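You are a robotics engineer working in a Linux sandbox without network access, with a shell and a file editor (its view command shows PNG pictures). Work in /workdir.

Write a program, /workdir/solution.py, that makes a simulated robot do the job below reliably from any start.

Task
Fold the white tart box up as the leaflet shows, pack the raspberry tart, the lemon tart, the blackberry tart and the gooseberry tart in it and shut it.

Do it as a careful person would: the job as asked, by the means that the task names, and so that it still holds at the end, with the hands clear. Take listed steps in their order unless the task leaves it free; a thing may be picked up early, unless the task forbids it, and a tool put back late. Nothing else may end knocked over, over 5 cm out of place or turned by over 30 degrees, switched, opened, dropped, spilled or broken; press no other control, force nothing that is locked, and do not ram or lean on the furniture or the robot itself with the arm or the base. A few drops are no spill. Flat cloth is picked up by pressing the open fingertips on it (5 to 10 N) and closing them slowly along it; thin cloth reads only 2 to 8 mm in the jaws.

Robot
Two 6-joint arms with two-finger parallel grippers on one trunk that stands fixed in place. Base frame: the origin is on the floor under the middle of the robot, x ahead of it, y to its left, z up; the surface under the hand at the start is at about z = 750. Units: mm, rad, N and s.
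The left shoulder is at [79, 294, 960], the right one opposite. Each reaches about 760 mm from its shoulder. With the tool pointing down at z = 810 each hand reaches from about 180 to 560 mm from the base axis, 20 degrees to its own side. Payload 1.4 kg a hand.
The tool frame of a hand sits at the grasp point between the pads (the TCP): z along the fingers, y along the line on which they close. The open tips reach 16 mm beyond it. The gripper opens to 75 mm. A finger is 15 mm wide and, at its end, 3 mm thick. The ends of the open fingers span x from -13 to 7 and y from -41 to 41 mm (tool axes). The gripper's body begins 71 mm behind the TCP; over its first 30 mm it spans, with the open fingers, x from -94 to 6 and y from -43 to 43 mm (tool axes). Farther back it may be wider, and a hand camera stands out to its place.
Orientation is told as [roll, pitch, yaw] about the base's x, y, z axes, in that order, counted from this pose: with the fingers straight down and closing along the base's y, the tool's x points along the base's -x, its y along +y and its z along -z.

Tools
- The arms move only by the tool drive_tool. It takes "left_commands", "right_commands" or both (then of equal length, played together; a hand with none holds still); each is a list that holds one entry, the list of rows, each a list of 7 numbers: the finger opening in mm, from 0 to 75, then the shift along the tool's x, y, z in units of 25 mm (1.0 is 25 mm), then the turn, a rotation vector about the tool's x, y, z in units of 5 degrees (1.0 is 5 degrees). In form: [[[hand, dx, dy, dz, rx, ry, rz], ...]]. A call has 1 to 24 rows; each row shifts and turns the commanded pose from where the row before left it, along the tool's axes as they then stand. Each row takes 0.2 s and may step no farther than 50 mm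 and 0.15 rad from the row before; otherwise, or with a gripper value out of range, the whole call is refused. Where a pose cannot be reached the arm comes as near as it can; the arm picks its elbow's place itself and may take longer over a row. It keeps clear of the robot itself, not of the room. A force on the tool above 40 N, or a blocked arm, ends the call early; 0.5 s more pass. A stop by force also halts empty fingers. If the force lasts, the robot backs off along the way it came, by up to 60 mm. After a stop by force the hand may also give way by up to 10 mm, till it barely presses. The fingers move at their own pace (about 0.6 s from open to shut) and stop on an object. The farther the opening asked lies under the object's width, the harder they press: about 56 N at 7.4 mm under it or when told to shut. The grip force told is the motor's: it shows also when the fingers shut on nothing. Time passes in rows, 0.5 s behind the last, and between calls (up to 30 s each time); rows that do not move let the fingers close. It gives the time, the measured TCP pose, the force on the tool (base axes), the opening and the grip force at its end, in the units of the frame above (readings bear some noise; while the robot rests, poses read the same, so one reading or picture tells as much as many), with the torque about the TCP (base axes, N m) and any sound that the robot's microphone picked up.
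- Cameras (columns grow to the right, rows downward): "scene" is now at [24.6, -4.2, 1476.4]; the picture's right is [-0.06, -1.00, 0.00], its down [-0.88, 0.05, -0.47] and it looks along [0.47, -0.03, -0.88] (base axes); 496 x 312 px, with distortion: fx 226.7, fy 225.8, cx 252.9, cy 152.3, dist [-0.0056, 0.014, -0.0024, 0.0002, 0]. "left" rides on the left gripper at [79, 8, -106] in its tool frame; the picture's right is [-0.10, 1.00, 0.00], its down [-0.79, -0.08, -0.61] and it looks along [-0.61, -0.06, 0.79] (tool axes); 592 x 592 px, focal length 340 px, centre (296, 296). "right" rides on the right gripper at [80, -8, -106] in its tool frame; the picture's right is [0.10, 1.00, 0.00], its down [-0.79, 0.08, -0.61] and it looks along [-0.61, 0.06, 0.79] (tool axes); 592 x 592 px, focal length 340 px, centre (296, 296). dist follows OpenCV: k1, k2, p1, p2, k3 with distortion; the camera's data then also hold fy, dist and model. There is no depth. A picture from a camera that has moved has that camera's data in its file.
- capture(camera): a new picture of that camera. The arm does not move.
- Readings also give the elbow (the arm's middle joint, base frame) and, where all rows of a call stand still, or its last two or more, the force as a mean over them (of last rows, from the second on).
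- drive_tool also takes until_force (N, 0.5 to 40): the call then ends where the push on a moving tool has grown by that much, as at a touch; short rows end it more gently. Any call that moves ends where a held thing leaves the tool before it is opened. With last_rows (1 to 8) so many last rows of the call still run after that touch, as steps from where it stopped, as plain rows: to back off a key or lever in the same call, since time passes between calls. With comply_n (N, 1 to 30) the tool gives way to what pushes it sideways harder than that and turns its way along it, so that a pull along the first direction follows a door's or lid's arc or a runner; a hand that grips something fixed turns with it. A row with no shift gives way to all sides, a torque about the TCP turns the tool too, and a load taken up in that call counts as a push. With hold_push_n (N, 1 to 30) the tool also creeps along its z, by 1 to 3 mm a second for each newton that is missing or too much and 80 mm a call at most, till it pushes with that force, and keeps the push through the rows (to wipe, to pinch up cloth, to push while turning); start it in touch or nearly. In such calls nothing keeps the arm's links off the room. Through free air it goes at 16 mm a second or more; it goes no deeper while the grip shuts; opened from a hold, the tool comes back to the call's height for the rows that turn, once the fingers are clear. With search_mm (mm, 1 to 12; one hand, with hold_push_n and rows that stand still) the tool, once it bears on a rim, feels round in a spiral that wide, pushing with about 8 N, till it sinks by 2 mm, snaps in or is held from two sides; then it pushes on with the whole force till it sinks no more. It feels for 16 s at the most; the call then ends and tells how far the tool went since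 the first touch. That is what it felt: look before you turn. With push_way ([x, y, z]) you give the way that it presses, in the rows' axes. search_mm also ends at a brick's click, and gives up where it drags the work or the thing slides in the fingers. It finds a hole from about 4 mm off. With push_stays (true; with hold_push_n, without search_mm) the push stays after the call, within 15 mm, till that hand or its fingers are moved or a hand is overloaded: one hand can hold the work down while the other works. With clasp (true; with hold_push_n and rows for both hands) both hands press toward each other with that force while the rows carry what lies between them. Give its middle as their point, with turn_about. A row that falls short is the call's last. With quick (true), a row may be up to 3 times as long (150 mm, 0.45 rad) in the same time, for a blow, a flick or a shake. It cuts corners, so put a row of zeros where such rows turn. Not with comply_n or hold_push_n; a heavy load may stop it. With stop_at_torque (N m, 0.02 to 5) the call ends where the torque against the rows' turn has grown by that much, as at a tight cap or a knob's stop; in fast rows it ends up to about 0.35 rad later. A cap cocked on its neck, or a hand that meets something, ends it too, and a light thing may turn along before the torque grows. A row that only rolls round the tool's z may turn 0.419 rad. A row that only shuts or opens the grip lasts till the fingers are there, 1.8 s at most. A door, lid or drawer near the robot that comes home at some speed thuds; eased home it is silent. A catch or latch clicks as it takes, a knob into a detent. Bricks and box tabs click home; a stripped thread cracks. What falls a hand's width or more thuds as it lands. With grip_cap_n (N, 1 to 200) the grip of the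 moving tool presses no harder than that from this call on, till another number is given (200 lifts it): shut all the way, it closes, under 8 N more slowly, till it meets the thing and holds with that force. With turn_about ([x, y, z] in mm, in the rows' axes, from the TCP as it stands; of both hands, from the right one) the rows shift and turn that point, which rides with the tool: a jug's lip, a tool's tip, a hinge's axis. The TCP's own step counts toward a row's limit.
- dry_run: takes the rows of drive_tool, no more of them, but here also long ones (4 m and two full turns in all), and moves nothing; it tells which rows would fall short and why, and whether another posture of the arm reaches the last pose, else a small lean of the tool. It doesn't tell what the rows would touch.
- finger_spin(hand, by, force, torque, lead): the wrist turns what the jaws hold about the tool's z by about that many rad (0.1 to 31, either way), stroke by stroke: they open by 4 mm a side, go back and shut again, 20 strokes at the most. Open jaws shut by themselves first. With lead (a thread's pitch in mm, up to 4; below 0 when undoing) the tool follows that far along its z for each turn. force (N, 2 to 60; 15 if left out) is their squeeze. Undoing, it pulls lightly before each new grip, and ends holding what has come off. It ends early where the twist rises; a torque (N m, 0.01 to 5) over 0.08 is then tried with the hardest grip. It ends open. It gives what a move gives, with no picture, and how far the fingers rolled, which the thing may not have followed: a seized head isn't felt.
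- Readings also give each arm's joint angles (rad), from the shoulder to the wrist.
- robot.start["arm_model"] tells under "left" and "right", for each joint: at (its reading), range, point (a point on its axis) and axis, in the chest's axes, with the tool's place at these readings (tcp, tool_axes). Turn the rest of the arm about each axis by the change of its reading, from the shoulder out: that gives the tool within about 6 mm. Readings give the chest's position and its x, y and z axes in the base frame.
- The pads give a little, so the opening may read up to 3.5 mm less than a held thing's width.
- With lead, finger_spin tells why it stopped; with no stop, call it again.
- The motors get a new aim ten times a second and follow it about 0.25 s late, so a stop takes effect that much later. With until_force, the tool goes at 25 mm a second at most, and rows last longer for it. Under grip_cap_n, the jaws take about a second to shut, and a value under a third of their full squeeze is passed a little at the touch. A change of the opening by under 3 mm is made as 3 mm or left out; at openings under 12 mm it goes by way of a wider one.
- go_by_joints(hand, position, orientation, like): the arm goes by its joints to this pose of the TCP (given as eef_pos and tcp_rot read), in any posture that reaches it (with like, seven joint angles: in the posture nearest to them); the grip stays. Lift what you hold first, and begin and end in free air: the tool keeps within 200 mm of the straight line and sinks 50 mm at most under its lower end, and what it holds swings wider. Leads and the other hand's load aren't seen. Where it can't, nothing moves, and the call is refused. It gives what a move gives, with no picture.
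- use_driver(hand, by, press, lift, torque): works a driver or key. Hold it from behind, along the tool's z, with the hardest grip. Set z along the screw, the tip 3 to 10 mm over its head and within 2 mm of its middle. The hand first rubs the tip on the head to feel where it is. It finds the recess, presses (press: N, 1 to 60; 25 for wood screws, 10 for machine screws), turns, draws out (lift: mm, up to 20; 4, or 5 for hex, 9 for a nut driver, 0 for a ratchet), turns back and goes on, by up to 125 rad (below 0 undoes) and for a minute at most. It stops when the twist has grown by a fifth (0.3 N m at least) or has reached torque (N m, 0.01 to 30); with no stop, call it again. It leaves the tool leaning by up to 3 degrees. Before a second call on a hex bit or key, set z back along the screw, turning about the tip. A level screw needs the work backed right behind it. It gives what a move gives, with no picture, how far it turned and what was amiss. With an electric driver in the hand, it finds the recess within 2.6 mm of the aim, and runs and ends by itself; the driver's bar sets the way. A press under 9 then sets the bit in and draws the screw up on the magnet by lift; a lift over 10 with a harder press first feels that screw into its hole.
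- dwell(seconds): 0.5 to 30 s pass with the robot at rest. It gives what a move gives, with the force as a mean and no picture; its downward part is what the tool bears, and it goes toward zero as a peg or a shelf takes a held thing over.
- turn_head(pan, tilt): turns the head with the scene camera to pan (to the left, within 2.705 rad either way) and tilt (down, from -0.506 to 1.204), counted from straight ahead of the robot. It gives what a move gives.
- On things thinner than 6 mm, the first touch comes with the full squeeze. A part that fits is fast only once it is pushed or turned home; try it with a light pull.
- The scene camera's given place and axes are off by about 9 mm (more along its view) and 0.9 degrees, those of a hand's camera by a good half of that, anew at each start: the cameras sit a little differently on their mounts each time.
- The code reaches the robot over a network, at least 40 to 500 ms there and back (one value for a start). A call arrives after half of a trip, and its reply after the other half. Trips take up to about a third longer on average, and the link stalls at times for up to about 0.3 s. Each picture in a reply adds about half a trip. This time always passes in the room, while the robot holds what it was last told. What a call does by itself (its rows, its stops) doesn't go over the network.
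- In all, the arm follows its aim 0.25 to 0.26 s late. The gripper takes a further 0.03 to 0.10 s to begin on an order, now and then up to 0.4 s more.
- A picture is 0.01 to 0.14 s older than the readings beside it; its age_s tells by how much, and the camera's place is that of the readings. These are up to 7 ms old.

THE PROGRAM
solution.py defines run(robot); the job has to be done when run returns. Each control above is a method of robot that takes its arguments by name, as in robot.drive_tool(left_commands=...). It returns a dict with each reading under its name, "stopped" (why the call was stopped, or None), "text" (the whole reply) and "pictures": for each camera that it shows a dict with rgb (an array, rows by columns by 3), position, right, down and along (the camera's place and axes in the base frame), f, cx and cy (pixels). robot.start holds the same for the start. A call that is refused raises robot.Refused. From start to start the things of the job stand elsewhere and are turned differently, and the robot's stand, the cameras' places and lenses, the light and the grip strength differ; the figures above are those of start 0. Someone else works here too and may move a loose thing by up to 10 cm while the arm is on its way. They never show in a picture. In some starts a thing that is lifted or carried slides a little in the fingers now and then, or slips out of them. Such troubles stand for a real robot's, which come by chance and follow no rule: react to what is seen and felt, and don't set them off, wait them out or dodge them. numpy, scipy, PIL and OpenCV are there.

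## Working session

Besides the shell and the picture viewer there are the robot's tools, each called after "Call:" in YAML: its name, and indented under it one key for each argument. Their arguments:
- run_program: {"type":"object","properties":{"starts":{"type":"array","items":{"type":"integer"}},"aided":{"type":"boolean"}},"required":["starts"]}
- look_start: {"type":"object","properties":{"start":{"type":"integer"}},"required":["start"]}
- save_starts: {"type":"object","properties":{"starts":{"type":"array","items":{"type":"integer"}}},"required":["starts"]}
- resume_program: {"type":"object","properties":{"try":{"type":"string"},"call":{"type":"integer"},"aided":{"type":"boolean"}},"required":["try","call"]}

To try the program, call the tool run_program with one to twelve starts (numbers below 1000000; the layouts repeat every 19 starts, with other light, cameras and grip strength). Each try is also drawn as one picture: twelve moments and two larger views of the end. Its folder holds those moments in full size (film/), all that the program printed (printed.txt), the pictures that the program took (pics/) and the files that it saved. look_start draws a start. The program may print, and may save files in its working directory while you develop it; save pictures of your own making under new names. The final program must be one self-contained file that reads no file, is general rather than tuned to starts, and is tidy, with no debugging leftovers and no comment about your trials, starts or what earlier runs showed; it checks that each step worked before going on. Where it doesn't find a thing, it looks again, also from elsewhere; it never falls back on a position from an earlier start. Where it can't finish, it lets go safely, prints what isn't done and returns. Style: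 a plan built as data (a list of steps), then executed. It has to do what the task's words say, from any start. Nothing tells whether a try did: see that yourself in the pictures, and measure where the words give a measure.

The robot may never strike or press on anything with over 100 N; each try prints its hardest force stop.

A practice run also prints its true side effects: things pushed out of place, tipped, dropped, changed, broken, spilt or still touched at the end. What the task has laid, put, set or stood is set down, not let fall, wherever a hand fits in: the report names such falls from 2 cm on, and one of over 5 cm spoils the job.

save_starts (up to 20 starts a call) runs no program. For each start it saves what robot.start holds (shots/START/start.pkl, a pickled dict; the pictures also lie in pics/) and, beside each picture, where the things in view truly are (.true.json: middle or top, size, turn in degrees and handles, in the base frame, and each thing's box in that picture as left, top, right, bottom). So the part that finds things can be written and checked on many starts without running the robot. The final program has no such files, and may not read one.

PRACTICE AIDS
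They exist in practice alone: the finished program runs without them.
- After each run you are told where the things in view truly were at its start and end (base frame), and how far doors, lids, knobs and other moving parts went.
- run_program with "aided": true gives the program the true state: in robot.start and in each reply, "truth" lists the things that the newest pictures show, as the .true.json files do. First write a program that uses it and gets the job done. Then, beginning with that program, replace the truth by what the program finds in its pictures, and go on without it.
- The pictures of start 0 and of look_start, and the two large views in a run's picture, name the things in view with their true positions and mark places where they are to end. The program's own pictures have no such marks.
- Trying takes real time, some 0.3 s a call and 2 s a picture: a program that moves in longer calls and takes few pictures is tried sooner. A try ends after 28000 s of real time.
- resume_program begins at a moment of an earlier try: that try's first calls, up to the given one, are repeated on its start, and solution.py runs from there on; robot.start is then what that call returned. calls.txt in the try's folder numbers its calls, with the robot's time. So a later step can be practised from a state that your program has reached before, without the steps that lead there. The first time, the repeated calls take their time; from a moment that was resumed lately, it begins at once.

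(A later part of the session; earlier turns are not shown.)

```bash
cd /workdir && sed -n 1,250p crease.py
```

```text
class Crease:
    def __init__(s, key, point, out, length, flip=False, lean=0):
        s.key=key; s.p, s.u, s.L = np.r_[point, CARD], np.r_[out, 0.], length
        s.axis = np.cross(s.u, EZ)
        y = s.u * (-1 if flip else 1); s.side = -1 if flip else 1
        s.R = np.c_[np.cross(y, -EZ), y, -EZ] @ about(EY, -lean)
    def pose(s, d, phi, w, z=0, push=0, jaws=None):
        R = about(s.axis, phi) @ s.R
        return Pose(s.p - d * s.u + z * EZ + R[:, 1] * s.side * w / 2, R, w if jaws is None else jaws, -push * EZ)
def geom(c, d, al, s=0):
    a = np.radians(al); x, z = d + c.L * np.cos(a), c.L * np.sin(a); w = np.sqrt(x * x + z * z - s * s)
    return np.degrees(np.arctan2(z, x) - np.arctan2(s, w)), w
def face(c,a,w,r=16,hand=None,press=0):
    return Pose(c.p-1.5*EZ+about(c.axis,a)@c.u*r,about(c.axis,(a if hand is None else hand)-90)@c.R,w,-press*EZ)
def hold(rig,h,t):
    rig.reply=rig.robot.dwell(seconds=t); rig.after([h])
def let_go(rig,h,c,a0,b,r):
    rig.go(h,*[face(c,a,0,r) for a in np.linspace(a0,b,8)],face(c,b,60,r+2),face(c,b,60,r+2),face(c,b,60,r+2),face(c,90,60,r+2).but(shift=c.u*15*(b<70)),spin=8)
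def overfold(rig,h,c,top,r):
    rig.go(h,*[face(c,a,0,r,press=3) for a in np.arange(90,top+.1,4)],speed=99)
    hold(rig,h,8); let_go(rig,h,c,top,top*.6+3,r); rig.go(h,rig.goals[h].but(tip=[*rig.goals[h].tip[:2],70]))
def margin(rig,h,poses,other=None):
    arm=rig.arms[h]; o=rig.arms[[x for x in HANDS if x!=h][0]]; q=arm.q; m=1e9
    ob=o.balls(o.q if other is None else other,20)
    for i,p in enumerate(poses):
        q=rig.joints_for(h,p,q) if i else first_joints(rig,h,p)
        if q is None: return -99,None
        m=min(m,np.degrees(arm.chain.room(q))*2,arm.body_gap(q,p.width)-30,gap_between(arm.balls(q,p.width),ob)-28)
    return m,q
def first_joints(rig,h,p):
    arm=rig.arms[h]; W=rig.box.world(p.tip)-rig.box.rotation@p.rotation[:,2]*180-arm.chain.points[0]
    q=rig.joints_for(h,p,np.array([np.arctan2(W[1],W[0]),.6,1.5,.9,1.57,0]))
    if q is not None: q[5]=(q[5]+np.pi)%(2*np.pi)-np.pi
    return q
def reach_to(rig,h,p,z=90):
    """turns the hand the way that its wrist allows"""
    g=rig.goals[h]; arm=rig.arms[h]; a=g.but(tip=[*g.tip[:2],max(g.tip[2],z)],push=(0,0,0)); b=p.but(tip=[*p.tip[:2],max(p.tip[2],z)])
    qa,qb=rig.joints_for(h,a,arm.q),first_joints(rig,h,b); mid=[]
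    if qb is None: raise Trouble('no reach')
    if qa is not None:
        for s in (1/3,2/3):
            P,R=arm.true_pose(qa+(qb-qa)*s); t=a.tip+(b.tip-a.tip)*s; mid.append(Pose(t,rig.box.rotation.T@R,a.width+(b.width-a.width)*s))
    rig.go(h,a,*mid,b,p,spin=7.5)
travel=reach_to
def ear_path(sx,sy,flip,top=140,r=32,z=33):
    P=[]
    for b in np.arange(0,top+1,10):
        R=about(EZ,b*sx*sy); P.append(Pose(np.array([86.5*sx,88*sy,z])+R@EY*sy*r,R@attitude(90+180*flip),0))
    return P
def pin(rig,h,tip,R,N=10,w=0):
    p=Pose(tip,R,w); travel(rig,h,p.but(shift=EZ*20)); rig.go(h,p,p.but(push=-N*EZ),speed=6,rest=1)
def unpin(rig,h,z=60):
    g=rig.goals[h].but(push=(0,0,0)); rig.go(h,g,g.but(shift=EZ*z),speed=12)
LEAN=0
def left_R(phi,flip=False): c=Crease('',[0,0],[0,1],1,flip,LEAN); return about(c.axis,phi)@c.R
def dirv(a): return np.array([0,np.cos(np.radians(a)),np.sin(np.radians(a))])
CR={'FS':Crease('FS',[86.5,0],[1,0],49.1),'NS':Crease('NS',[-86.5,0],[-1,0],49.1),'IW':Crease('IW',[0,144],[0,1],49.6),
    'FWg':Crease('FWg',[81.5,-240],[1,0],41.5),'NW':Crease('NW',[-81.5,-240],[-1,0],41.5),'FL':Crease('FL',[0,-314],[0,-1],41)}
def variant(c,flip,along=0): return Crease(c.key,c.p[:2]+c.axis[:2]*along,c.u[:2],c.L,flip)
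def best(rig,h,c,top):
    o=[]
    for f in (0,1):
        v=variant(c,f); o.append((margin(rig,h,[v.pose(18,-3,75,0)]+[face(v,a,0) for a in range(70,top+1,10)]+[face(v,top,0)])[0],f,v))
    say(c.key,'margins',[round(x[0]) for x in o]); return max(o,key=lambda x:x[0])[2]
def carry(rig,h,x,y,th):
    g=rig.goals[h].but(push=(0,0,0)); new=Frame(x,y,np.radians(th)); P=[]
    for s in np.linspace(0,1,6)[1:]:
        f=Frame(*(rig.box.values+(new.values-rig.box.values)*s)); P.append(Pose(rig.box.local(f.world(g.tip)),rig.box.rotation.T@f.rotation@g.rotation,g.width))
    rig.go(h,*P,speed=12,spin=3,rest=1); rig.set_box(new)
def pressing(R,u,point,H,w,F):
    """the outer finger's tip on a point"""
    return Pose(point-about(np.cross(u,EZ),H-90)@u*w/2,about(np.cross(u,EZ),H-90)@R,w,-EZ*F)
def on_iw(g,u,r,F=0,w=0): return Pose(front_point(g,u,r,0)[0],left_R(g+u-90),w,-EZ*F)
def ease(rig,h,c,r,a=50):
    rig.go(h,face(c,90,50,r).but(shift=c.u*(r+4)*np.cos(np.radians(a))-EZ*r*(1-np.sin(np.radians(a)))*.5),speed=6,rest=1)
def truth_shape(rig): return Shape({MINE[k]:v for k,v in angles(rig.reply).items()})
def sight(rig,h,free=(),reach=25,swing=8):
    if not hasattr(rig,'shape'): rig.shape=truth_shape(rig)
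    if not hasattr(rig.robot,'r') or not hasattr(rig.robot.r,'finger_spin') or 'pictures' not in rig.robot.start:
        if 'truth' in rig.reply: from_truth(rig); rig.shape=truth_shape(rig)
        return
    v=rig.look(h); f=fit_box(v,rig.box,rig.shape,reach,swing,free); tip=rig.box.world(rig.where(h).tip)
    keep(rig,h,v)
    seen=f.pose[0]+f.pose[1]@v.rotation.T@(tip-v.position); T=v.rotation@f.pose[1].T; yaw=np.arctan2(T[1,0]-T[0,1],T[0,0]+T[1,1])
    o=tip-turn([0,0,yaw])@seen; b=tbox(rig.robot.last); A=angles(rig.robot.last); INV={v:k for k,v in MINE.items()}
    tb=Frame(b['centre'][0],b['centre'][1],np.radians(b['yaw']-180))
    say(f"  sight {f.share:.2f} {f.count:.0f} tip{seen.round(1).tolist()} vs truth{(seen-tb.local(tip)).round(1).tolist()} yaw{(np.degrees(yaw)-b['yaw']+360)%360-180:.1f} tilt{np.degrees(rotvec(T.T@turn([0,0,yaw])))[:2].round(1).tolist()}",*[f"{INV[k]}={f.shape.angles[k]:.0f}/{A.get(INV[k],-99):.0f}" for k in free])
    if f.share>.55: rig.set_box(Frame(o[0],o[1],yaw)); rig.shape=f.shape
    return f
def setang(rig,**k): rig.shape=rig.shape.but({MINE[n]:v for n,v in k.items()})
def nick(rig,h,c,top=32,N=17,S=12,d=18):
    t=-2.6
    travel(rig,h,c.pose(d, t, 75, 22)); sight(rig,h); rig.go(h, c.pose(d, t, 75, 6), speed=6, rest=2); sight(rig,h,reach=6,swing=2)
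    rig.go(h, c.pose(d, t, 75, 5), rest=1); rig.settle(h,1.5,2,(1,1,0))
    rig.go(h, c.pose(d, t, 75), c.pose(d, t, 75, 0, N), speed=3, rest=1); sight(rig,h,reach=6,swing=2)
    w1=c.L+12
    rig.go(h, *[c.pose(12+(w-w1)/2, t, w, 0, N, w-1.5) for w in np.linspace(75,w1,5)[1:]], speed=99, rest=1, grip_cap_n=200)
    rig.go(h, c.pose(12, t, w1, 0, N, 0), rest=3, grip_cap_n=S)
    w1=rig.reply[h+'_width']; d=w1-c.L
    if d<5: say('pin too near',d); d=12; w1=c.L+d
    rig.go(h, *[c.pose(d, p, w1, 0, N, 0) for p in np.arange(t,3,.6)],*[c.pose(d,*geom(c,d,a),0,N,0) for a in np.arange(6,top+.1,2)],speed=99)
    hold(rig,h,4); p,w=geom(c,d,top)
    rig.go(h,c.pose(d,p,75,0,N),speed=99,rest=1); rig.go(h,c.pose(d,p,75,0,0),c.pose(d,p,75,8,0),c.pose(d,0,75,8,0),spin=5)
    setang(rig,**{c.key:16}); sight(rig,h,[MINE[c.key]])
def bite(rig,h,c,al,z=4,top=86):
    D=c.L*np.sin(np.radians(al))-z
    span=lambda a: D/np.tan(np.radians(a))+3/np.sin(np.radians(a))
    def at(a,w,out=0,jaws=0):
        a=np.radians(a); return Pose(c.p+c.u*(c.L*np.cos(a)+1.5*np.sin(a)+out-w/2)+EZ*(c.L*np.sin(a)-3-D),c.R,jaws)
    rig.go(h,at(al,75,10,75),speed=5,rest=1)
    w=span(al); rig.go(h,at(al,w+6,3,w+6),speed=4,rest=2,grip_cap_n=200)
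    rig.go(h,at(al,w),at(al,w),*[at(a,span(a)) for a in np.arange(al,top+.1,2 if al<30 else 4)],speed=99)
    return c.L-D
def pinR(b,l,ro): return about(EZ,b)@about(EY,l)@about(EZ,ro)@DOWN
def ear(rig,h,sx,sy,top=140):
    k=('F' if sx>0 else 'N')+('Fe' if sy>0 else 'Be')
    m,P=max(((margin(rig,h,P)[0],P) for P in (ear_path(sx,sy,f,top) for f in (0,1))),key=lambda x:x[0]); say('ear margin',round(m))
    p=P[0].but(width=50,shift=EX*sx*9)
    travel(rig,h,p.but(shift=EZ*45)); sight(rig,h,reach=12,swing=4); rig.go(h,p,speed=9); rig.go(h,p.but(width=12),P[0],speed=3,rest=3,grip_cap_n=200)
    rig.go(h,*P,spin=6); hold(rig,h,7)
    n=int(top*.6/10+.5); rig.go(h,*P[:n-1:-1],P[n].but(width=8),P[n].but(width=14),P[n].but(width=30),P[n].but(width=30,shift=EZ*40),spin=7,speed=15); setang(rig,**{k:80})
def lpin(rig,x,b,l=48,N=8):
    if rig.goals['left'].push.any(): unpin(rig,'left',40)
    pin(rig,'left',[x,176,4.5],pinR(b,l,270),N)
def ears(rig):
    lpin(rig,0,120); ear(rig,'right',1,1); ear(rig,'right',1,-1); ear(rig,'right',-1,-1); lpin(rig,60,85); ear(rig,'right',-1,1)
    unpin(rig,'left'); park(rig,'left')
def park(rig,h): reach_to(rig,h,Pose(rig.box.local([230,400 if h=='left' else -400,930]),rig.box.rotation.T@attitude(0),75))
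def move_box(rig,x,y,th,h='right',sx=-1):
    k='near side' if sx<0 else 'far side'; c=pick_grip(rig,h,sx,90,[(x,y,th)]); a=rig.shape.angles[k]
    p=face(c,90,50,26).but(shift=c.u*30*np.cos(np.radians(a)))
    travel(rig,h,p.but(shift=EZ*55)); sight(rig,h,reach=15,swing=5); rig.go(h,p,speed=10)
    rig.go(h,p.but(width=14),face(c,86,0,26),rest=3,grip_cap_n=200); carry(rig,h,x,y,th)
    rig.go(h,face(c,a,0,26),face(c,a,14,26),face(c,a,40,26),face(c,a,40,26),face(c,90,40,80),speed=15); sight(rig,h,reach=15,swing=5)
def tilt_poses(sx,sy,flip,lean,y,top,z=24,a=96,N=5):
    c=CR['NS' if sx<0 else 'FS']; wall=about(c.axis,a-90)
    p=Pose(c.p-1.5*EZ+wall@EZ*(z-1.5)+EY*y*sy,wall@about(EX,lean*sy)@attitude(90+180*flip),0); H=np.array([0,91.6*sy,1.5])
    return [Pose(H+about(EX,-t*sy)@(p.tip-H),about(EX,-t*sy)@p.rotation,0,-EZ*N*min(1,.4+t/25)) for t in np.linspace(0,top,int(top/5)+1)]
def tilt(rig,h,sx,sy,lean,y,top,N=6):
    k='near side' if sx<0 else 'far side'; a=rig.shape.angles[k]; c=CR['NS' if sx<0 else 'FS']
    f=[f for f in (0,1) if tilt_poses(sx,sy,f,lean,y,top)[0].rotation[2,0]<0][0]
    P=tilt_poses(sx,sy,f,lean,y,top,N=N); p=tilt_poses(sx,sy,f,lean,y,0,a=90)[0].but(push=(0,0,0),shift=c.u*30*np.cos(np.radians(a)))
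    travel(rig,h,p.but(width=50,shift=EZ*60),120); sight(rig,h,reach=15,swing=5); rig.go(h,p.but(width=50),speed=10)
    rig.go(h,p.but(width=14),p,rest=3,grip_cap_n=200); rig.go(h,P[0],spin=3)
    rig.go(h,*P[:len(P)//2],spin=4,speed=10); rig.go(h,*P[len(P)//2:],spin=4,speed=10); hold(rig,h,8); rig.go(h,*P[::-1],spin=5,speed=15)
    rig.go(h,p,p.but(width=14),p.but(width=40),p.but(width=40),p.but(width=40,shift=EZ*80),speed=15)
def fold_over(rig,g0,r=26,x=0,F=10,drag=.42,lead=6):
    h='right'; R=left_R(0)
    at=lambda g,u,F=0,w=0,r=r,dy=0:on_iw(g,u,r,F,w).but(shift=[x,-dy,0],push=[0,-F*drag,-F])
    T0=max(g0,55); turned=lambda p:p.but(rotation=left_R(T0-90))
    travel(rig,h,turned(at(g0,0,0,60,75)),130); rig.go(h,turned(at(g0,0,0,60)),speed=8); rig.go(h,turned(at(g0,0,0,20)),at(T0,0),rest=4,grip_cap_n=200)
    rig.go(h,at(64,15),at(70,40),at(72,60,2),spin=4,speed=8); rig.go(h,at(80,66,F*.7,dy=lead/2),at(90,62,F,dy=lead),spin=3,speed=4); hold(rig,h,3)
    for g,u,H,w in ((90,75,140,16),(90,90,125,30),(90,110,105,40),(88,130,90,45),(84,148,90,45)):
        k=np.interp(u,[90,150],[1,-.5])
        rig.go(h,pressing(R,EY,front_point(g,u,r+2,2)[0]+[x,-lead*max(k,0),0],H,w,F).but(push=[0,-F*drag*k,-F]),spin=3,speed=4)
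    hold(rig,h,7)
    rig.go(h,*[pressing(R,EY,front_point(g,u,r+2,2)[0]+EX*x,90,45,F) for g,u,F in ((80,120,5),(65,100,2),(50,80,0))],speed=6); rig.go(h,rig.goals[h].but(shift=[0,10,30]))
def front_point(g,u,r,off=3.5):
    wt=np.interp(u,[0,40,125,180],[0,13,17,90])
    h0=np.array([0,91.6,1.5]); h1=h0+48.9*dirv(g); h2=h1+6.8*dirv(g+wt)
    return h2+r*dirv(g+u)+off*dirv(g+u-90),h0,(h1+h2)/2
def resync(rig,h):
    arm=rig.arms[h]; arm.q,arm.command=arm.joints(rig.reply),read_pose(rig.reply,h); arm.lead=np.zeros(6); rig.trim[h]=np.zeros(3)
    rig.goals[h]=rig.goals[h].but(push=(0,0,0)); rig.goals[h]=rig.where(h)
def straddle(rig,g0,u0,r=33,F=11,drag=.42,lead=5,x=0):
    h='right'; from_truth(rig); P=[]
    for g,u,f,w,ph,k in ((g0,u0-6,0,75,-10,0),(g0+4,u0+6,.4,75,-10,.6),((g0+90)/2+4,u0+14,.7,75,-10,1),(88,max(u0+18,98),1,66,-10,1),(90,115,1,52,-10,.5),(90,135,1,38,-8,0),(90,155,.7,25,-4,0),(90,175,.4,12,0,0)):
        p=front_point(g,u,r,2)[0]+[x,-lead*k*f,0]; P.append(Pose(p+about(EX,ph)@EY*w/2,left_R(ph),w,[0,-F*f*drag*k,-F*f]))
    travel(rig,h,P[0].but(shift=EZ*25),110); rig.go(h,P[0],speed=5)
    for p in P[1:]: rig.go(h,p,speed=2.5,grip_cap_n=200)
    rig.go(h,P[-1].but(width=0),rest=4); hold(rig,h,4)
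    rig.go(h,P[-1].but(width=16,push=(0,0,0)),rest=2); rig.go(h,P[-1].but(width=40,push=(0,0,0)),rest=2); rig.go(h,rig.goals[h].but(shift=EZ*70),speed=12)
def on_wall(c,a,r,H,w,F):
    p=c.p-1.5*EZ+about(c.axis,a)@(c.u*r-1.5*EZ)
    return pressing(c.R,c.u,p,H,w,F)
def press_over(rig,h,c,r,top=150,turn_to=122,F=14,wait=9):
    rig.go(h,*[face(c,a,0,r,press=3) for a in np.arange(90,turn_to+.1,4)],speed=99)
    a=turn_to
    rig.go(h,on_wall(c,a+2,r+1,a-4,6,4),on_wall(c,a+5,r+3,a-12,16,5),on_wall(c,a+9,r+5,a-22,28,6),on_wall(c,a+13,r+7,92,38,7),spin=3,speed=4)
    rig.go(h,on_wall(c,top,r+8,90,38,F),speed=2,rest=1); hold(rig,h,wait)
    rig.go(h,on_wall(c,135,r+8,90,38,4),on_wall(c,115,r+8,90,38,0),on_wall(c,88,r+8,90,38,0).but(shift=c.u*8),speed=5)
    rig.go(h,rig.goals[h].but(tip=[*rig.goals[h].tip[:2],75]))
def wall(rig,h,c,place=None,top=150):
    k=MINE[c.key]; nick(rig,h,c); r=bite(rig,h,c,rig.shape.angles[k]); hold(rig,h,3); ease(rig,h,c,r)
    setang(rig,**{c.key:48}); sight(rig,h,[k],reach=32)
    r=bite(rig,h,c,45,14)
    if place: carry(rig,h,*place)
    press_over(rig,h,c,r,top); setang(rig,**{c.key:88}); sight(rig,h,[k])
def side_crease(sx,flip,lam=0,along=0): return Crease('NS' if sx<0 else 'FS',[86.5*sx,along],[sx,0],49.1,flip,lam)
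def floor_gap(p):
    b=hand_balls(p.width+3); b=b[b[:,2]<-10]; return (((b[:,:3]-TIP)@p.rotation.T+p.tip)[:,2]-b[:,3]).min()-3
def pick_grip(rig,h,sx,top,places=()):
    o=[]; box=rig.box
    for f in (0,1):
        for lam in (0,20,40):
            for al in (-45,0,45):
                c=side_crease(sx,f,lam,al)
                if floor_gap(face(c,top,0,28))<2: continue
                m=margin(rig,h,[face(c,90,50,28).but(shift=EZ*60),face(c,90,50,28)])[0]
                for i,pl in enumerate(places or [None]):
                    if pl: rig.box=Frame(pl[0],pl[1],np.radians(pl[2]))
                    m=min(m,margin(rig,h,[face(c,a,0,28) for a in ((90,120,top) if i==0 else (90,))])[0]); rig.box=box
                o.append((min(m,35)-lam/10-abs(al)/20,m,f,lam,al,c))
    o=max(o,key=lambda x:x[0]); say('grip',sx,round(o[1]),o[2:5]); return o[-1]
def grip_wall(rig,h,c,r=28):
    a=rig.shape.angles[MINE[c.key]]; p=face(c,90,56,r).but(shift=c.u*(r+10)*np.cos(np.radians(a)))
    travel(rig,h,p.but(shift=EZ*55),110); sight(rig,h,reach=30,swing=8); rig.go(h,p,speed=10)
    rig.go(h,p.but(width=20),face(c,90,0,r),rest=3,grip_cap_n=200,speed=6)
def free_wall(rig,h,c,a,r=28):
    rig.go(h,face(c,a,0,r),spin=6); rig.go(h,face(c,a,14,r),face(c,a,40,r),face(c,a,40,r),face(c,90,40,85).but(shift=c.u*40*np.cos(np.radians(a))),speed=15)
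def over(rig,h,sx,top=150,places=()):
    c=pick_grip(rig,h,sx,top,places); grip_wall(rig,h,c)
    if places: carry(rig,h,*places[0])
    rig.go(h,*[face(c,a,0,28,press=4) for a in np.arange(90,top+.1,4)],speed=99); hold(rig,h,8)
    rig.go(h,*[face(c,a,0,28,press=2) for a in np.linspace(top,88,10)],speed=99)
    if len(places)>1: carry(rig,h,*places[1])
    free_wall(rig,h,c,88); measure(rig,h,c.key,c.key[0]+'Fe',c.key[0]+'Be')
def raise_side(rig,h,sx,top=108):
    c=best(rig,h,CR['NS' if sx<0 else 'FS'],top); k=MINE[c.key]
    nick(rig,h,c,N=12,S=9); r=bite(rig,h,c,rig.shape.angles[k])
    rig.go(h,*[face(c,a,0,r,press=2) for a in np.arange(90,top+.1,4.5)],speed=99); hold(rig,h,5)
    rig.go(h,*[face(c,a,0,r) for a in np.linspace(top,68,7)],speed=99); free_wall(rig,h,c,68,r); setang(rig,**{c.key:60}); sight(rig,h,[k],reach=30)
def quiet(on):
    global say
    if on: quiet.old=say; say=lambda *a:None
    else: say=quiet.old
def nick_test(rig,h,c,N,S,mode,t=-2.6,top=12,d0=20):
    quiet(True); o=[]
    def rec(): o.append(f"w{rig.reply[h+'_width']:.0f} G{rig.reply[h+'_gripper_force']:.0f} F{np.linalg.norm(rig.force(h)):.0f}"+('STOP' if rig.reply['stopped'] else ''))
    travel(rig,h,c.pose(d0,t,75,22),25); rig.go(h,c.pose(d0,t,75,6),speed=6,rest=2); sight(rig,h,reach=14,swing=4)
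    rig.go(h,c.pose(d0,t,75,5),rest=1); rig.settle(h,1.5,2,(1,1,0))
    rig.go(h,c.pose(d0,t,75),c.pose(d0,t,75,0,N),speed=3,rest=1); rec()
    A=np.arange(-1,top+.1,1.3)
    if mode=='cap':
        rig.go(h,*[c.pose(d0+(w-75)/4,t,w,0,N) for w in (72,69,66)],speed=99,rest=1,grip_cap_n=200); rec()
        rig.go(h,*[c.pose(15,t+(geom(c,15,a)[0]-t)*min(1,(a+1)/5),geom(c,15,a)[1],0,N,0) for a in A],speed=99,grip_cap_n=S)
    else:
        rig.go(h,*[c.pose(d0+(w-75)/4,t,w,0,N) for w in (72,69,66)],speed=99,rest=1,grip_cap_n=S); rec()
        rig.go(h,*[c.pose(14,t+(geom(c,14,a)[0]-t)*min(1,(a+1)/5),geom(c,14,a)[1],0,N,62.5 if a<4 else 59) for a in A],speed=99)
    rec(); got=angles(rig.reply).get(c.key,-99); p,w=geom(c,14,top)
    rig.go(h,c.pose(14,p,75,0,N),speed=99,rest=1,grip_cap_n=200); rig.go(h,c.pose(14,p,75,0,0),c.pose(14,p,75,8,0),c.pose(14,0,75,20,0),spin=5); resync(rig,h)
    quiet(False); say(c.key,N,S,mode,t,'->',round(got),'rest',round(angles(rig.reply).get(c.key,-99)),' | '.join(o))
def nick(rig,h,c,top=34,N=14,S=13,d0=20):
    t=-2.2; travel(rig,h,c.pose(d0,t,75,25)); sight(rig,h)
    for k in range(5):
        rig.go(h,c.pose(d0,t,75,6),speed=6,rest=2); sight(rig,h,reach=12,swing=3)
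        rig.go(h,c.pose(d0,t,75,5),rest=1); rig.settle(h,1.5,2,(1,1,0))
        rig.go(h,c.pose(d0,t,75),c.pose(d0,t,75,0,N),speed=3,rest=1)
        rig.go(h,*[c.pose(d0+(w-75)/4,t,w,0,N) for w in (72,69)],speed=99,grip_cap_n=200)
        rig.go(h,*[c.pose(d0+(w-75)/4,t,w,0,N,0) for w in np.linspace(68,60,9)],speed=99,rest=2,grip_cap_n=S)
```

```bash
cd /workdir && sed -n 250,480p crease.py; cat src/b_abox.py
```

```text
        rig.go(h,*[c.pose(d0+(w-75)/4,t,w,0,N,0) for w in np.linspace(68,60,9)],speed=99,rest=2,grip_cap_n=S)
        w1=rig.reply[h+'_width']; d=w1-c.L; p=t
        if d>5:
            rig.go(h,*[c.pose(d,p,w1,0,N,0) for p in np.arange(t,3,.6)],*[c.pose(d,*geom(c,d,a),0,N,0) for a in np.arange(6,top+.1,2)],speed=99)
            hold(rig,h,4); p,w=geom(c,d,top)
        d=max(d,5)
        rig.go(h,c.pose(d,p,75,0,N),speed=99,rest=1,grip_cap_n=200); rig.go(h,c.pose(d,p,75,0,0),c.pose(d,p,75,8,0),c.pose(d,0,75,8,0),spin=5)
        a=measure(rig,h,c.key)
        if a>9: return a
        say('nick again',w1); t+=.7 if w1>c.L-4 and d<=5 else -.7
        rig.go(h,c.pose(d0,t,75,25)); sight(rig,h)
    raise Trouble('nick')
def raise_side(rig,h,sx,top=100):
    c=best(rig,h,CR['NS' if sx<0 else 'FS'],top); k=MINE[c.key]
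    r=bite(rig,h,c,nick(rig,h,c))
    rig.go(h,*[face(c,a,0,r,press=2) for a in np.arange(90,top+.1,5)],speed=99); hold(rig,h,5)
    rig.go(h,face(c,90,0,r)); ease(rig,h,c,r,56); rig.go(h,rig.goals[h].but(shift=EZ*40)); measure(rig,h,c.key)
def keep(rig,h,v):
    b=tbox(rig.robot.last); KNOWN.update(angles(rig.reply)); KNOWN.update(angles(rig.robot.last))
    pickle.dump(dict(jpg=cv2.imencode('.png',v.rgb)[1],focal=v.focal,centre=v.centre,dist=v.dist,position=v.position,rotation=v.rotation,box=rig.box.values,truth=b,angles=dict(KNOWN),cam=h),open(f'see_{rig.robot.n:03d}.pkl','wb'))
KNOWN={}
def measure(rig,h,*keys):
    A=angles(rig.reply); setang(rig,**{k:A.get(k,0) for k in keys}); sight(rig,h,reach=30,swing=8); return A.get(keys[0],0)
def nick(rig,h,c,a0,t=-2.2,N=14,S=13,d0=20):
    s=0
    if a0>4: t=-.5; s=c.L*np.sin(np.radians(a0))+.5
    top=32+1.6*a0
    rig.go(h,c.pose(d0,t,75,6),speed=6,rest=2); sight(rig,h,reach=12,swing=3)
    rig.go(h,c.pose(d0,t,75,5),rest=1); rig.settle(h,1.5,2,(1,1,0))
    rig.go(h,c.pose(d0,t,75),c.pose(d0,t,75,0,N),speed=3,rest=1)
    rig.go(h,*[c.pose(d0+(w-75)/4*(s==0),t,w,0,N) for w in (72,69)],speed=99,grip_cap_n=200)
    rig.go(h,*[c.pose(d0+(w-75)/4*(s==0),t,w,0,N,0) for w in np.linspace(68,60,9)],speed=99,rest=2,grip_cap_n=S)
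    w1=rig.reply[h+'_width']; d=w1-c.L*np.cos(np.radians(a0)); p=t
    if d>5:
        rig.go(h,*[c.pose(d,p,w1,0,N,0) for p in np.arange(t,3,.6)],*[c.pose(d,*geom(c,d,a,s),0,N,0) for a in np.arange(a0+6,top+.1,2)],speed=99,rest=10+10*(s>0))
        p,w=geom(c,d,top,s)
    d=max(d,5)
    rig.go(h,c.pose(d,p,75,0,N),speed=99,rest=1,grip_cap_n=200); rig.go(h,c.pose(d,p,75,0,0),c.pose(d,p,75,8,0),c.pose(d,0,75,8,0),c.pose(d0,0,75,30,0),spin=5)
def raise_side(rig,h,sx,place=None):
    c=best(rig,h,CR['NS' if sx<0 else 'FS'],120); a=rig.shape.angles[MINE[c.key]] if hasattr(rig,'shape') else 0
    travel(rig,h,c.pose(20,0,75,30)); sight(rig,h)
    for k in range(6):
        if a>21: break
        nick(rig,h,c,a); a=measure(rig,h,c.key)
    r=bite(rig,h,c,a,top=88)
    if place: carry(rig,h,*place)
    hold(rig,h,4); ease(rig,h,c,r,50); rig.go(h,rig.goals[h].but(shift=EZ*40)); measure(rig,h,c.key)
def over_path(g0,lean,x=0,bias=4):
    c=Crease('',[0,0],[0,1],1,False,lean); P=[]
    for g,u,r,psi,w,F in ((g0-10,0,22,50,0,0),(g0+5,2,22,50,0,1),(68,4,26,48,0,2),(90,8,30,45,0,3),(92,45,30,42,24,5),(92,70,30,36,-1,5),(92,90,30,32,-1,5),(91,120,30,24,-1,5),(90,150,28,10,-1,4),(90,178,26,-2,-1,0)):
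        T=g+u; U=front_point(g,u,r,np.interp(T,[90,180,230],[4,2,1.5]))[0]+EX*x; e=dirv(-psi); back=w<0
        if back: w=(93.1-U[1])/e[1]
        push=dirv(T+90)*F if not back else np.array([0,-bias*min(1,(270-T)/50),F*min(0,dirv(T+90)[2])])
        P.append(Pose(U+e*w/2,about(EX,-psi)@c.R,w,push))
    return P
def hold_pose(sx,y,lean,flip): return Pose([86.5*sx,y,26],about(EX,lean)@attitude(90+180*flip),0)
def hold_side(rig,h,sx,y,lean,f,place=None,N=10):
    k='near side' if sx<0 else 'far side'; a=rig.shape.angles[k]
    g=hold_pose(sx,y,lean,f); p=g.but(shift=EX*sx*30*np.cos(np.radians(a)))
    travel(rig,h,p.but(width=50,shift=EZ*60),110); sight(rig,h,reach=25,swing=6); rig.go(h,p.but(width=50),speed=10)
    rig.go(h,p.but(width=14),g,rest=3,grip_cap_n=200)
    if place: carry(rig,h,*place)
    rig.go(h,g.but(push=-N*EZ),rest=1)
def iw_pose(g,u,r,w,flip,x=0,T=None): return Pose(front_point(g,u,r,0)[0]+EX*x,left_R((g+u if T is None else T)-90,flip),w)
def crease_inner(rig,h,g0,top=145,r=24):
    o=[]
    for f in (0,1):
        for T0 in (60,75,90):
            x=25*(1 if left_R(0,f)[0,0]>0 else -1)
            m=margin(rig,h,[iw_pose(g0,0,r,70,f,x,T0).but(shift=EZ*50)]+[iw_pose(g0,T-g0,r,0,f,x) for T in np.linspace(T0,top,6)])[0]
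            o.append((min(m,30)-(T0-60)/5,m,f,T0,x))
    _,m,f,T0,x=max(o); say('inner',round(m),f,T0,x)
    p=iw_pose(g0,0,r,70,f,x,T0)
    travel(rig,h,p.but(shift=dirv(T0)*55),110); sight(rig,h,reach=25,swing=6); rig.go(h,p,speed=8)
    rig.go(h,p.but(width=40),iw_pose(g0,(T0-g0)/2,r,20,f,x,T0),iw_pose(g0,T0-g0,r,0,f,x),rest=3,grip_cap_n=200,speed=3)
    rig.go(h,*[iw_pose(g0,T-g0,r,0,f,x) for T in np.arange(T0,top+.1,5)],speed=99); hold(rig,h,6)
    u=.64*(top-g0-12)
    rig.go(h,*[iw_pose(g0,T-g0,r,0,f,x) for T in np.linspace(top,g0+u,9)],speed=99)
    rig.go(h,iw_pose(g0,u,r,14,f,x),iw_pose(g0,u,r,40,f,x),iw_pose(g0,u,r,40,f,x),iw_pose(g0,u,r+45,40,f,x),speed=15)
def over_path(g0,u0,lean,x=0,bias=4):
    c=Crease('',[0,0],[0,1],1,False,lean); P=[]
    for g,u,r,psi,w,F in ((g0-12,u0,26,50,20,0),(g0+5,u0+3,28,50,20,1),(68,u0+8,30,48,24,2),(90,u0+16,30,42,30,3),(92,90,30,32,-1,5),(91,120,30,24,-1,5),(90,150,28,10,-1,4),(90,178,26,-2,-1,0)):
        T=g+u; U=front_point(g,u,r,np.interp(T,[90,180,230],[4,2,1.5]))[0]+EX*x; e=dirv(-psi); back=w<0
        if back: w=(93.1-U[1])/e[1]
        push=dirv(T+90)*F if not back else np.array([0,-bias*min(1,(270-T)/50),F*min(0,dirv(T+90)[2])])
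        P.append(Pose(U+e*w/2,about(EX,-psi)@c.R,w,push))
    return P
def over_path(g0,u0,lean,x=0,bias=5,r=33,z=25):
    c=Crease('',[0,0],[0,1],1,False,lean); P=[]; B=np.array([x,93.1,z])
    for g,u,F,w in ((g0-8,u0,0,16),(g0+8,u0+3,1,30),(58,u0+12,2,56),(75,u0+18,3,60)):
        U=front_point(g,u,r,3)[0]+EX*x; P.append(Pose(U+dirv(-50)*w/2,about(EX,-50)@c.R,w,dirv(g+u+90)*F))
    for T,down in ((172,4),(185,5),(200,5),(220,5),(240,4),(255,3),(268,2)):
        U=front_point(90,T-90,r,1.5)[0]+EX*x; e=B-U; psi=np.degrees(np.arctan2(-e[2],e[1]))
        if psi<0: psi=0; e[2]=0
        P.append(Pose(U+e/2,about(EX,-psi)@c.R,np.linalg.norm(e),[0,-bias*min(1,.5+(T-172)/40),-down]))
    return P
def rpin(rig,y=-150,N=12):
    o=[]
    for yaw in (90,270):
        for l in (0,15,-15):
            p=Pose([0,y,3],about(EX,l)@attitude(yaw),60); o.append((min(margin(rig,'right',[p.but(shift=EZ*90),p])[0],30)-abs(l)/5,yaw,l,p))
    p=max(o,key=lambda x:x[0])[-1]; pin(rig,'right',p.tip,p.rotation,N,60)
def corner_pose(psi,z,down,bias=5,lean=15,x=0,under=0):
    c=Crease('',[0,0],[0,1],1,False,lean); a=np.radians(psi); w=9.5*np.cos(a)+(52-z)*np.sin(a)
    return Pose(np.array([x,93.1,z])-dirv(-psi)*w/2,about(EX,-psi)@c.R,w-under,[0,-bias,-down])
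def rolled(d,lean,x=0,s=25,F=8,jaws=0,bias=4):
    c=Crease('',[0,0],[0,1],1,False,lean); w=(9.8+s*np.sin(np.radians(d)))/np.cos(np.radians(d)); R=about(EX,d)
    return Pose(np.array([x,93.1,51])+R@np.array([0,-w/2,-s]),R@c.R,jaws,[0,-bias,-F])
def hem_point(g,wt,iw,r,off):
    h2=np.array([0,91.6,1.5])+48.9*dirv(g)+6.8*dirv(g+wt); T=g+wt+iw
    return h2+r*dirv(T)+off*dirv(T-90)
def over_path(g0,lean,x=0,bias=4,r=33,z=22):
    c=Crease('',[0,0],[0,1],1,False,lean); P=[]; B=np.array([x,93.1,z])
    for g,wt,iw,rr,F,w in ((g0-10,0,0,22,0,0),(g0+8,1,1,24,1,0),(68,3,3,28,2,24),(90,6,5,r,2,56),(90,32,10,r,3,62),(90,52,12,r,3,62)):
        U=hem_point(g,wt,iw,rr,3.5)+EX*x; P.append(Pose(U+dirv(-50)*w/2,about(EX,-50)@c.R,w,dirv(g+wt+iw+90)*F))
    for wt,iw,down in ((72,12,4),(85,18,5),(88,40,5),(88,62,4),(85,80,3),(88,91,2)):
        T=90+wt+iw; U=hem_point(90,wt,iw,r,1.5)+EX*x; e=B-U; psi=np.degrees(np.arctan2(-e[2],e[1]))
        if psi<0: psi=0; e[2]=0
        P.append(Pose(U+e/2,about(EX,-psi)@c.R,np.linalg.norm(e),[0,-bias*min(1,.3+(T-172)/50),-down]))
    return P
def insist(rig,h,p,**k):
    for _ in range(3):
        if rig.go(h,p,**k) or 'left the tool' not in rig.reply['stopped']: return
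def hem_pose(c,x,g,wt,iw,r,psi,w,push):
    U=hem_point(g,wt,iw,r,3.5 if w==0 else 2)+EX*x
    return Pose(U+dirv(-psi)*w/2,about(EX,-psi)@c.R,w,push)
def soften_path(g0,lean,x=0):
    c=Crease('',[0,0],[0,1],1,False,lean); P=[]
    for g,wt,iw,r,F,psi in ((g0-10,0,0,22,0,50),(g0+8,1,1,24,1,50),(68,3,3,28,2,50),(90,6,5,30,2,50),(90,32,10,30,2,45),(88,58,12,28,2,40)):
        P.append(hem_pose(c,x,g,wt,iw,r,psi,0,dirv(g+wt+iw+90)*F))
    for g,wt,iw,F in ((80,80,10,4),(65,95,7,5),(50,106,4,6),(38,114,2,6)):
        P.append(hem_pose(c,x,g,wt,iw,26,35,0,[0,.5,-F]))
    return P
def rpin(rig,others,N=12):
    o=[]; Q=[]; q=None
    for p in others: q=first_joints(rig,'left',p) if q is None else rig.joints_for('left',p,q); Q.append(q)
    for yaw in range(0,360,45):
        for l in (0,15,30):
            p=Pose([0,-45,3],about(EX,l)@attitude(yaw),0); m,q=margin(rig,'right',[p.but(shift=EZ*90),p])
            if q is None: continue
            g=min(gap_between(rig.arms['right'].balls(q,0),rig.arms['left'].balls(k,P.width))-28 for k,P in zip(Q,others))
            o.append((min(m,g,30)-abs(l)/5,round(m),round(g),yaw,l,p))
    o=max(o,key=lambda x:x[0]); say('rpin',o[1:-1]); p=o[-1]; travel(rig,'right',p.but(shift=EZ*70)); pin(rig,'right',p.tip,p.rotation,N,0)
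def close_path(lean,x=0,r=32,z=20):
    c=Crease('',[0,0],[0,1],1,False,lean); P=[]
    for g,wt,iw,F,psi,w in ((38,58,2,0,35,30),(60,70,3,1,35,40),(78,80,5,2,30,55),(86,90,10,4,25,60),(88,90,30,5,20,60),(90,90,55,5,10,50),(90,90,75,5,0,36),(90,90,90,5,-3,26)):
        P.append(hem_pose(c,x,g,wt,iw,r,psi,w,dirv(g+wt+iw+90)*F-EZ*F*.3*(iw>40)))
    return P
def piece_table():
    T=[]
    for name,panel in PANELS.items():
        for piece in panel[3]:
            a=np.array(piece,float); e=np.roll(a,-1,0)-a; n=np.c_[e[:,1],-e[:,0]]/np.linalg.norm(e,axis=1)[:,None]
            n*=np.sign(((a-a.mean(0))*n).sum(1))[:,None]; T.append((name,n,(a*n).sum(1)))
    return T
PIECES=piece_table()
def card_gap(shape,p,skip=(),who=False):
    b=hand_balls(p.width+3); c=(b[:,:3]-TIP)@p.rotation.T+p.tip; o=[((c[:,2]-b[:,3]).min(),'table')]
    for name,n,d in PIECES:
        if name in skip: continue
        R,s=shape.places[name]; l=(c-s)@R; out=np.maximum((l[:,:2]@n.T-d).max(1),0)
        o.append(((np.hypot(out,np.maximum(np.abs(l[:,2]-1.5)-1.5,0))-b[:,3]).min(),name))
    return min(o) if who else min(o)[0]
class Grip:
    def __init__(s,panel,along,depth,lean,flip):
        _,p,u,_=PANELS[panel]; s.panel=panel; u=np.r_[u,0.]; a=np.cross(u,EZ); s.args=(along,depth,lean,flip)
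        s.tip=np.r_[p,1.5]+a*along+u*depth; z=-(u*np.cos(np.radians(lean))+a*np.sin(np.radians(lean))); y=EZ*(-1 if flip else 1); s.R=np.c_[np.cross(y,z),y,z]
    def on(s,shape,w=0,back=0):
        R=shape.places[s.panel][0]; return Pose(shape.point(s.panel,s.tip-s.R[:,2]*back),R@s.R,w)
def rate(rig,h,g,shapes,other=None):
    P=[g.on(shapes[0],40,60)]+[g.on(s) for s in shapes]+[g.on(shapes[-1],30,50)]
    c=min(card_gap(s,p,(g.panel,),True) for s,p in zip([shapes[0]]+shapes+[shapes[-1]],P))
    if c[0]<-12: return -99,c
    return margin(rig,h,P,other)[0],c
def tip_box(rig,h,sx,sy,top,N=6):
    k='near side' if sx<0 else 'far side'; H=np.array([0,91.6*sy,1.5]); o=[]
    for al in (-40,0,40):
        for lam in (-40,-20,0,20,40):
            for f in (0,1):
                g=Grip(k,al,26,lam,f); p=g.on(rig.shape.but({k:90}))
                P=[Pose(H+about(EX,-t*sy)@(p.tip-H),about(EX,-t*sy)@p.rotation,0,-EZ*N*min(1,.4+t/25)) for t in np.linspace(0,top,int(top/5)+1)]
                c=min(card_gap(rig.shape,p.but(width=40),(k,)),card_gap(Shape({}),P[-1]))
                if c>3: m=margin(rig,h,[g.on(rig.shape,50,55)]+P[::3]+P[-1:])[0]; o.append((min(m,30,3*c)-abs(lam)/20-abs(al)/40,round(m),round(c),g.args,g,P))
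    *x,g,P=max(o,key=lambda x:x[0]); say('tip',x[1:])
    take(rig,h,g); rig.go(h,P[0],spin=3); rig.go(h,*P,spin=4,speed=10); hold(rig,h,8); rig.go(h,*P[::-1],spin=5,speed=15); return g
def take(rig,h,g,shape=None,w=50,back=55,z=110):
    shape=shape or rig.shape
    travel(rig,h,g.on(shape,w,back),z); sight(rig,h,reach=15,swing=5); rig.go(h,g.on(shape,w),speed=10); rig.go(h,g.on(shape,14),g.on(shape,0),rest=3,grip_cap_n=200)
def leave(rig,h,g,w=40,back=55):
    s=rig.shape; rig.go(h,g.on(s),g.on(s,14),g.on(s,w),g.on(s,w),g.on(s,w,back),speed=15)
def fold_options(rig,panel,alongs,As,t0,top,leans,skip=()):
    o=[]; S=rig.shape; A0=S.angles['back wall']
    for al in alongs:
      for lam in leans:
        for f in (0,1):
          for A in As:
            g=Grip(panel,al,26,lam,f)
            shapes=[S.but({panel:t0})]+[S.but({'back wall':A,panel:t}) for t in (80,120,top)]+[S.but({'back wall':min(A,50),panel:.64*(top-12)})]
            P=[g.on(shapes[0],50,45)]+[g.on(s) for s in shapes]+[g.on(shapes[-1],30,40)]
            c=min(card_gap(s,p,(g.panel,),True) for s,p in zip([S]+shapes+[shapes[-1]],P))
            if c[0]>-6 or (c[1] in skip and c[0]>-12): o.append((min(c[0],0),A,g,P))
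    return o
def choose(rig,h,o,other=None):
    r=[(min(m,25)+c,round(m),round(c),A,g.args,g) for c,A,g,P in o for m in [margin(rig,h,P,other)[0]]]; return max(r,key=lambda x:x[0])
BULK=np.array([(79,0,-112,21),(-78,-28,-80,17),(-78,28,-80,17),(-10,-28,-80,17),(-10,28,-80,17),(-44,0,-112,31),(-44,0,-166,42),(1,0,12,4)],float)
def comfort(arm,boxes,paths):
    """boxes (B,3), paths K lists of n poses -> (B,K)"""
    tips=np.array([[p.tip for p in P] for P in paths]); rots=np.array([[p.rotation for p in P] for P in paths]); o=[]
    for b in boxes:
        f=Frame(*b); R=f.rotation@rots; pos=f.world(tips)-R@TIP
        q,wrist=arm.chain.postures(pos,R); room=np.degrees(arm.chain.room(q-arm.errors[:6]))*2
        x,y,z=np.moveaxis(pos[...,None]+R@BULK[:,:3].T,-2,0)
        gap=np.minimum(np.hypot(np.maximum(x-146,0),np.maximum(z-835,0)),np.hypot(np.maximum(np.hypot(x-60,np.abs(y)-300)-40,0),np.maximum(z-990,0)))-BULK[:,3]
        o.append(np.minimum(room,gap.min(-1)-30).min(-1))
    return np.array(o)
def fold_options(rig,panel,alongs,As,t0,top,leans,skip=(),depth=26):
    o=[]; S=rig.shape; A0=S.angles['back wall']; end=.64*(top-12)
    for al in alongs:
      for lam in leans:
        for f in (0,1):
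          g=Grip(panel,al,depth,lam,f)
          for A in As:
            shapes=[S.but({panel:t0})]+[S.but({'back wall':a,panel:t}) for a,t in (((A0+A)/2,(t0+top)/2-15),(A,top-35),(A,top))]+[S.but({'back wall':A0,panel:end})]
            P=[g.on(shapes[0],50,40)]+[g.on(s) for s in shapes]+[g.on(shapes[-1],30,40)]
            c=min(card_gap(s,p,(g.panel,),True) for s,p in zip([S]+shapes+[shapes[-1]],P))
            if c[0]>-4 or (c[1] in skip and c[0]>-12): o.append((min(c[0],0),A,g,P))
    return o
# The box frame has its origin on the table under the middle of the base, X across the box and away
# from the robot, Y toward the double front wall, Z up. All measures are those of the flat blank.
def oblong(x0, x1, y0, y1):
    return [(x0, y0), (x1, y0), (x1, y1), (x0, y1)]


def mirrored(polygon, side):
    return [(side * x, y) for x, y in polygon]


FRONT_EAR = [(89.5, 88), (134, 88), (134, 127), (124, 147.2), (89.5, 147.2)]
BACK_EAR = [(89.5, -88), (134, -88), (134, -124), (124, -144.6), (89.5, -144.6)]
WING = [(81.5, -147), (90, -148.7), (97, -153), (110, -168), (123, -192), (123, -291), (83, -308), (81.5, -308)]
SLOTS = [oblong(x, x + 36, 82.5, 86.7) for x in (-65, 29)]
# Each panel: the panel that it hangs on, a point of its crease, the way out from the crease, its convex pieces.
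PANELS = {
    "base": (None, None, None, [oblong(-86.5, 86.5, -91.7, 91.6)]),
    "front wall": ("base", (0, 91.6), (0, 1), [oblong(-86.5, 86.5, 91.6, 140.5)]),
    "wall top": ("front wall", (0, 140.5), (0, 1), [oblong(-84, 84, 140.5, 147.3)]),
    "inner wall": ("wall top", (0, 147.3), (0, 1), [[(-84, 147.3), (84, 147.3), (81.3, 193.6), (-81.3, 193.6)],
                                                    oblong(-62, -32.5, 193.6, 196.4), oblong(32.5, 62, 193.6, 196.4)]),
    "back wall": ("base", (0, -91.7), (0, -1), [oblong(-86.5, 86.5, -140.8, -91.7)]),
    "lid": ("back wall", (0, -140.8), (0, -1), [oblong(-81.5, 81.5, -314, -140.8)]),
    "flap": ("lid", (0, -314), (0, -1), [[(-76, -314), (76, -314), (66, -355), (-66, -355)]]),
}
for name, side in (("far", 1), ("near", -1)):
    PANELS[f"{name} side"] = ("base", (86.5 * side, 0), (side, 0), [mirrored(oblong(86.5, 135.6, -88, 88), side)])
    PANELS[f"{name} front ear"] = (f"{name} side", (110 * side, 88), (0, 1), [mirrored(FRONT_EAR, side)])
    PANELS[f"{name} back ear"] = (f"{name} side", (110 * side, -88), (0, -1), [mirrored(BACK_EAR, side)])
    PANELS[f"{name} wing"] = ("lid", (81.5 * side, -240), (side, 0), [mirrored(WING, side)])


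def edge_samples(polygon, step=4.0):
    """Points along a convex polygon in the middle of the card, and their normals out of it."""
    corners = np.c_[polygon, np.full(len(polygon), CARD / 2)]
    samples = []
    for a, b in zip(corners, np.roll(corners, -1, 0)):
        length = np.linalg.norm(b - a)
        if length >= 8:
            normal = np.cross(b - a, EZ) / length
            normal *= np.sign(normal @ (a - corners.mean(0)))
            samples += [(a + (b - a) * s / length, normal) for s in np.linspace(2, length - 2, max(2, int(length / step)))]
    return np.array(samples)


SAMPLES = {name: np.concatenate([edge_samples(piece) for piece in panel[3]]) for name, panel in PANELS.items()}


class Shape:
    """The card with its creases at given angles in degrees."""

    def __init__(self, angles):
        self.angles = {name: angles.get(name, 0.0) for name in PANELS}
        self.places = {"base": (np.eye(3), np.zeros(3))}
        for name, (parent, point, out, _) in PANELS.items():
            if parent:
                rotation, shift = self.places[parent]
                fold, hinge = about(np.cross(np.r_[out, 0], EZ), self.angles[name]), np.r_[point, CARD / 2]
                self.places[name] = rotation @ fold, rotation @ (hinge - fold @ hinge) + shift

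    def but(self, changes):
        return Shape({**self.angles, **changes})

    def point(self, name, flat):
        """Where a point of the flat blank has got to."""
        rotation, shift = self.places[name]
        return np.asarray(flat, float) @ rotation.T + shift

    def faces(self):
        """The corners of each piece's two faces."""
        for name, panel in PANELS.items():
            for piece in panel[3]:
                yield [self.point(name, np.c_[piece, np.full(len(piece), z)]) for z in (0.0, CARD)]

    def edges(self):
        """For all edge samples: the point, the way out of the panel and the panel's normal."""
        parts = [(self.point(name, samples[:, 0]), samples[:, 1] @ self.places[name][0].T,
                  np.tile(self.places[name][0][:, 2], (len(samples), 1))) for name, samples in SAMPLES.items()]
        return [np.concatenate(part) for part in zip(*parts)]
```

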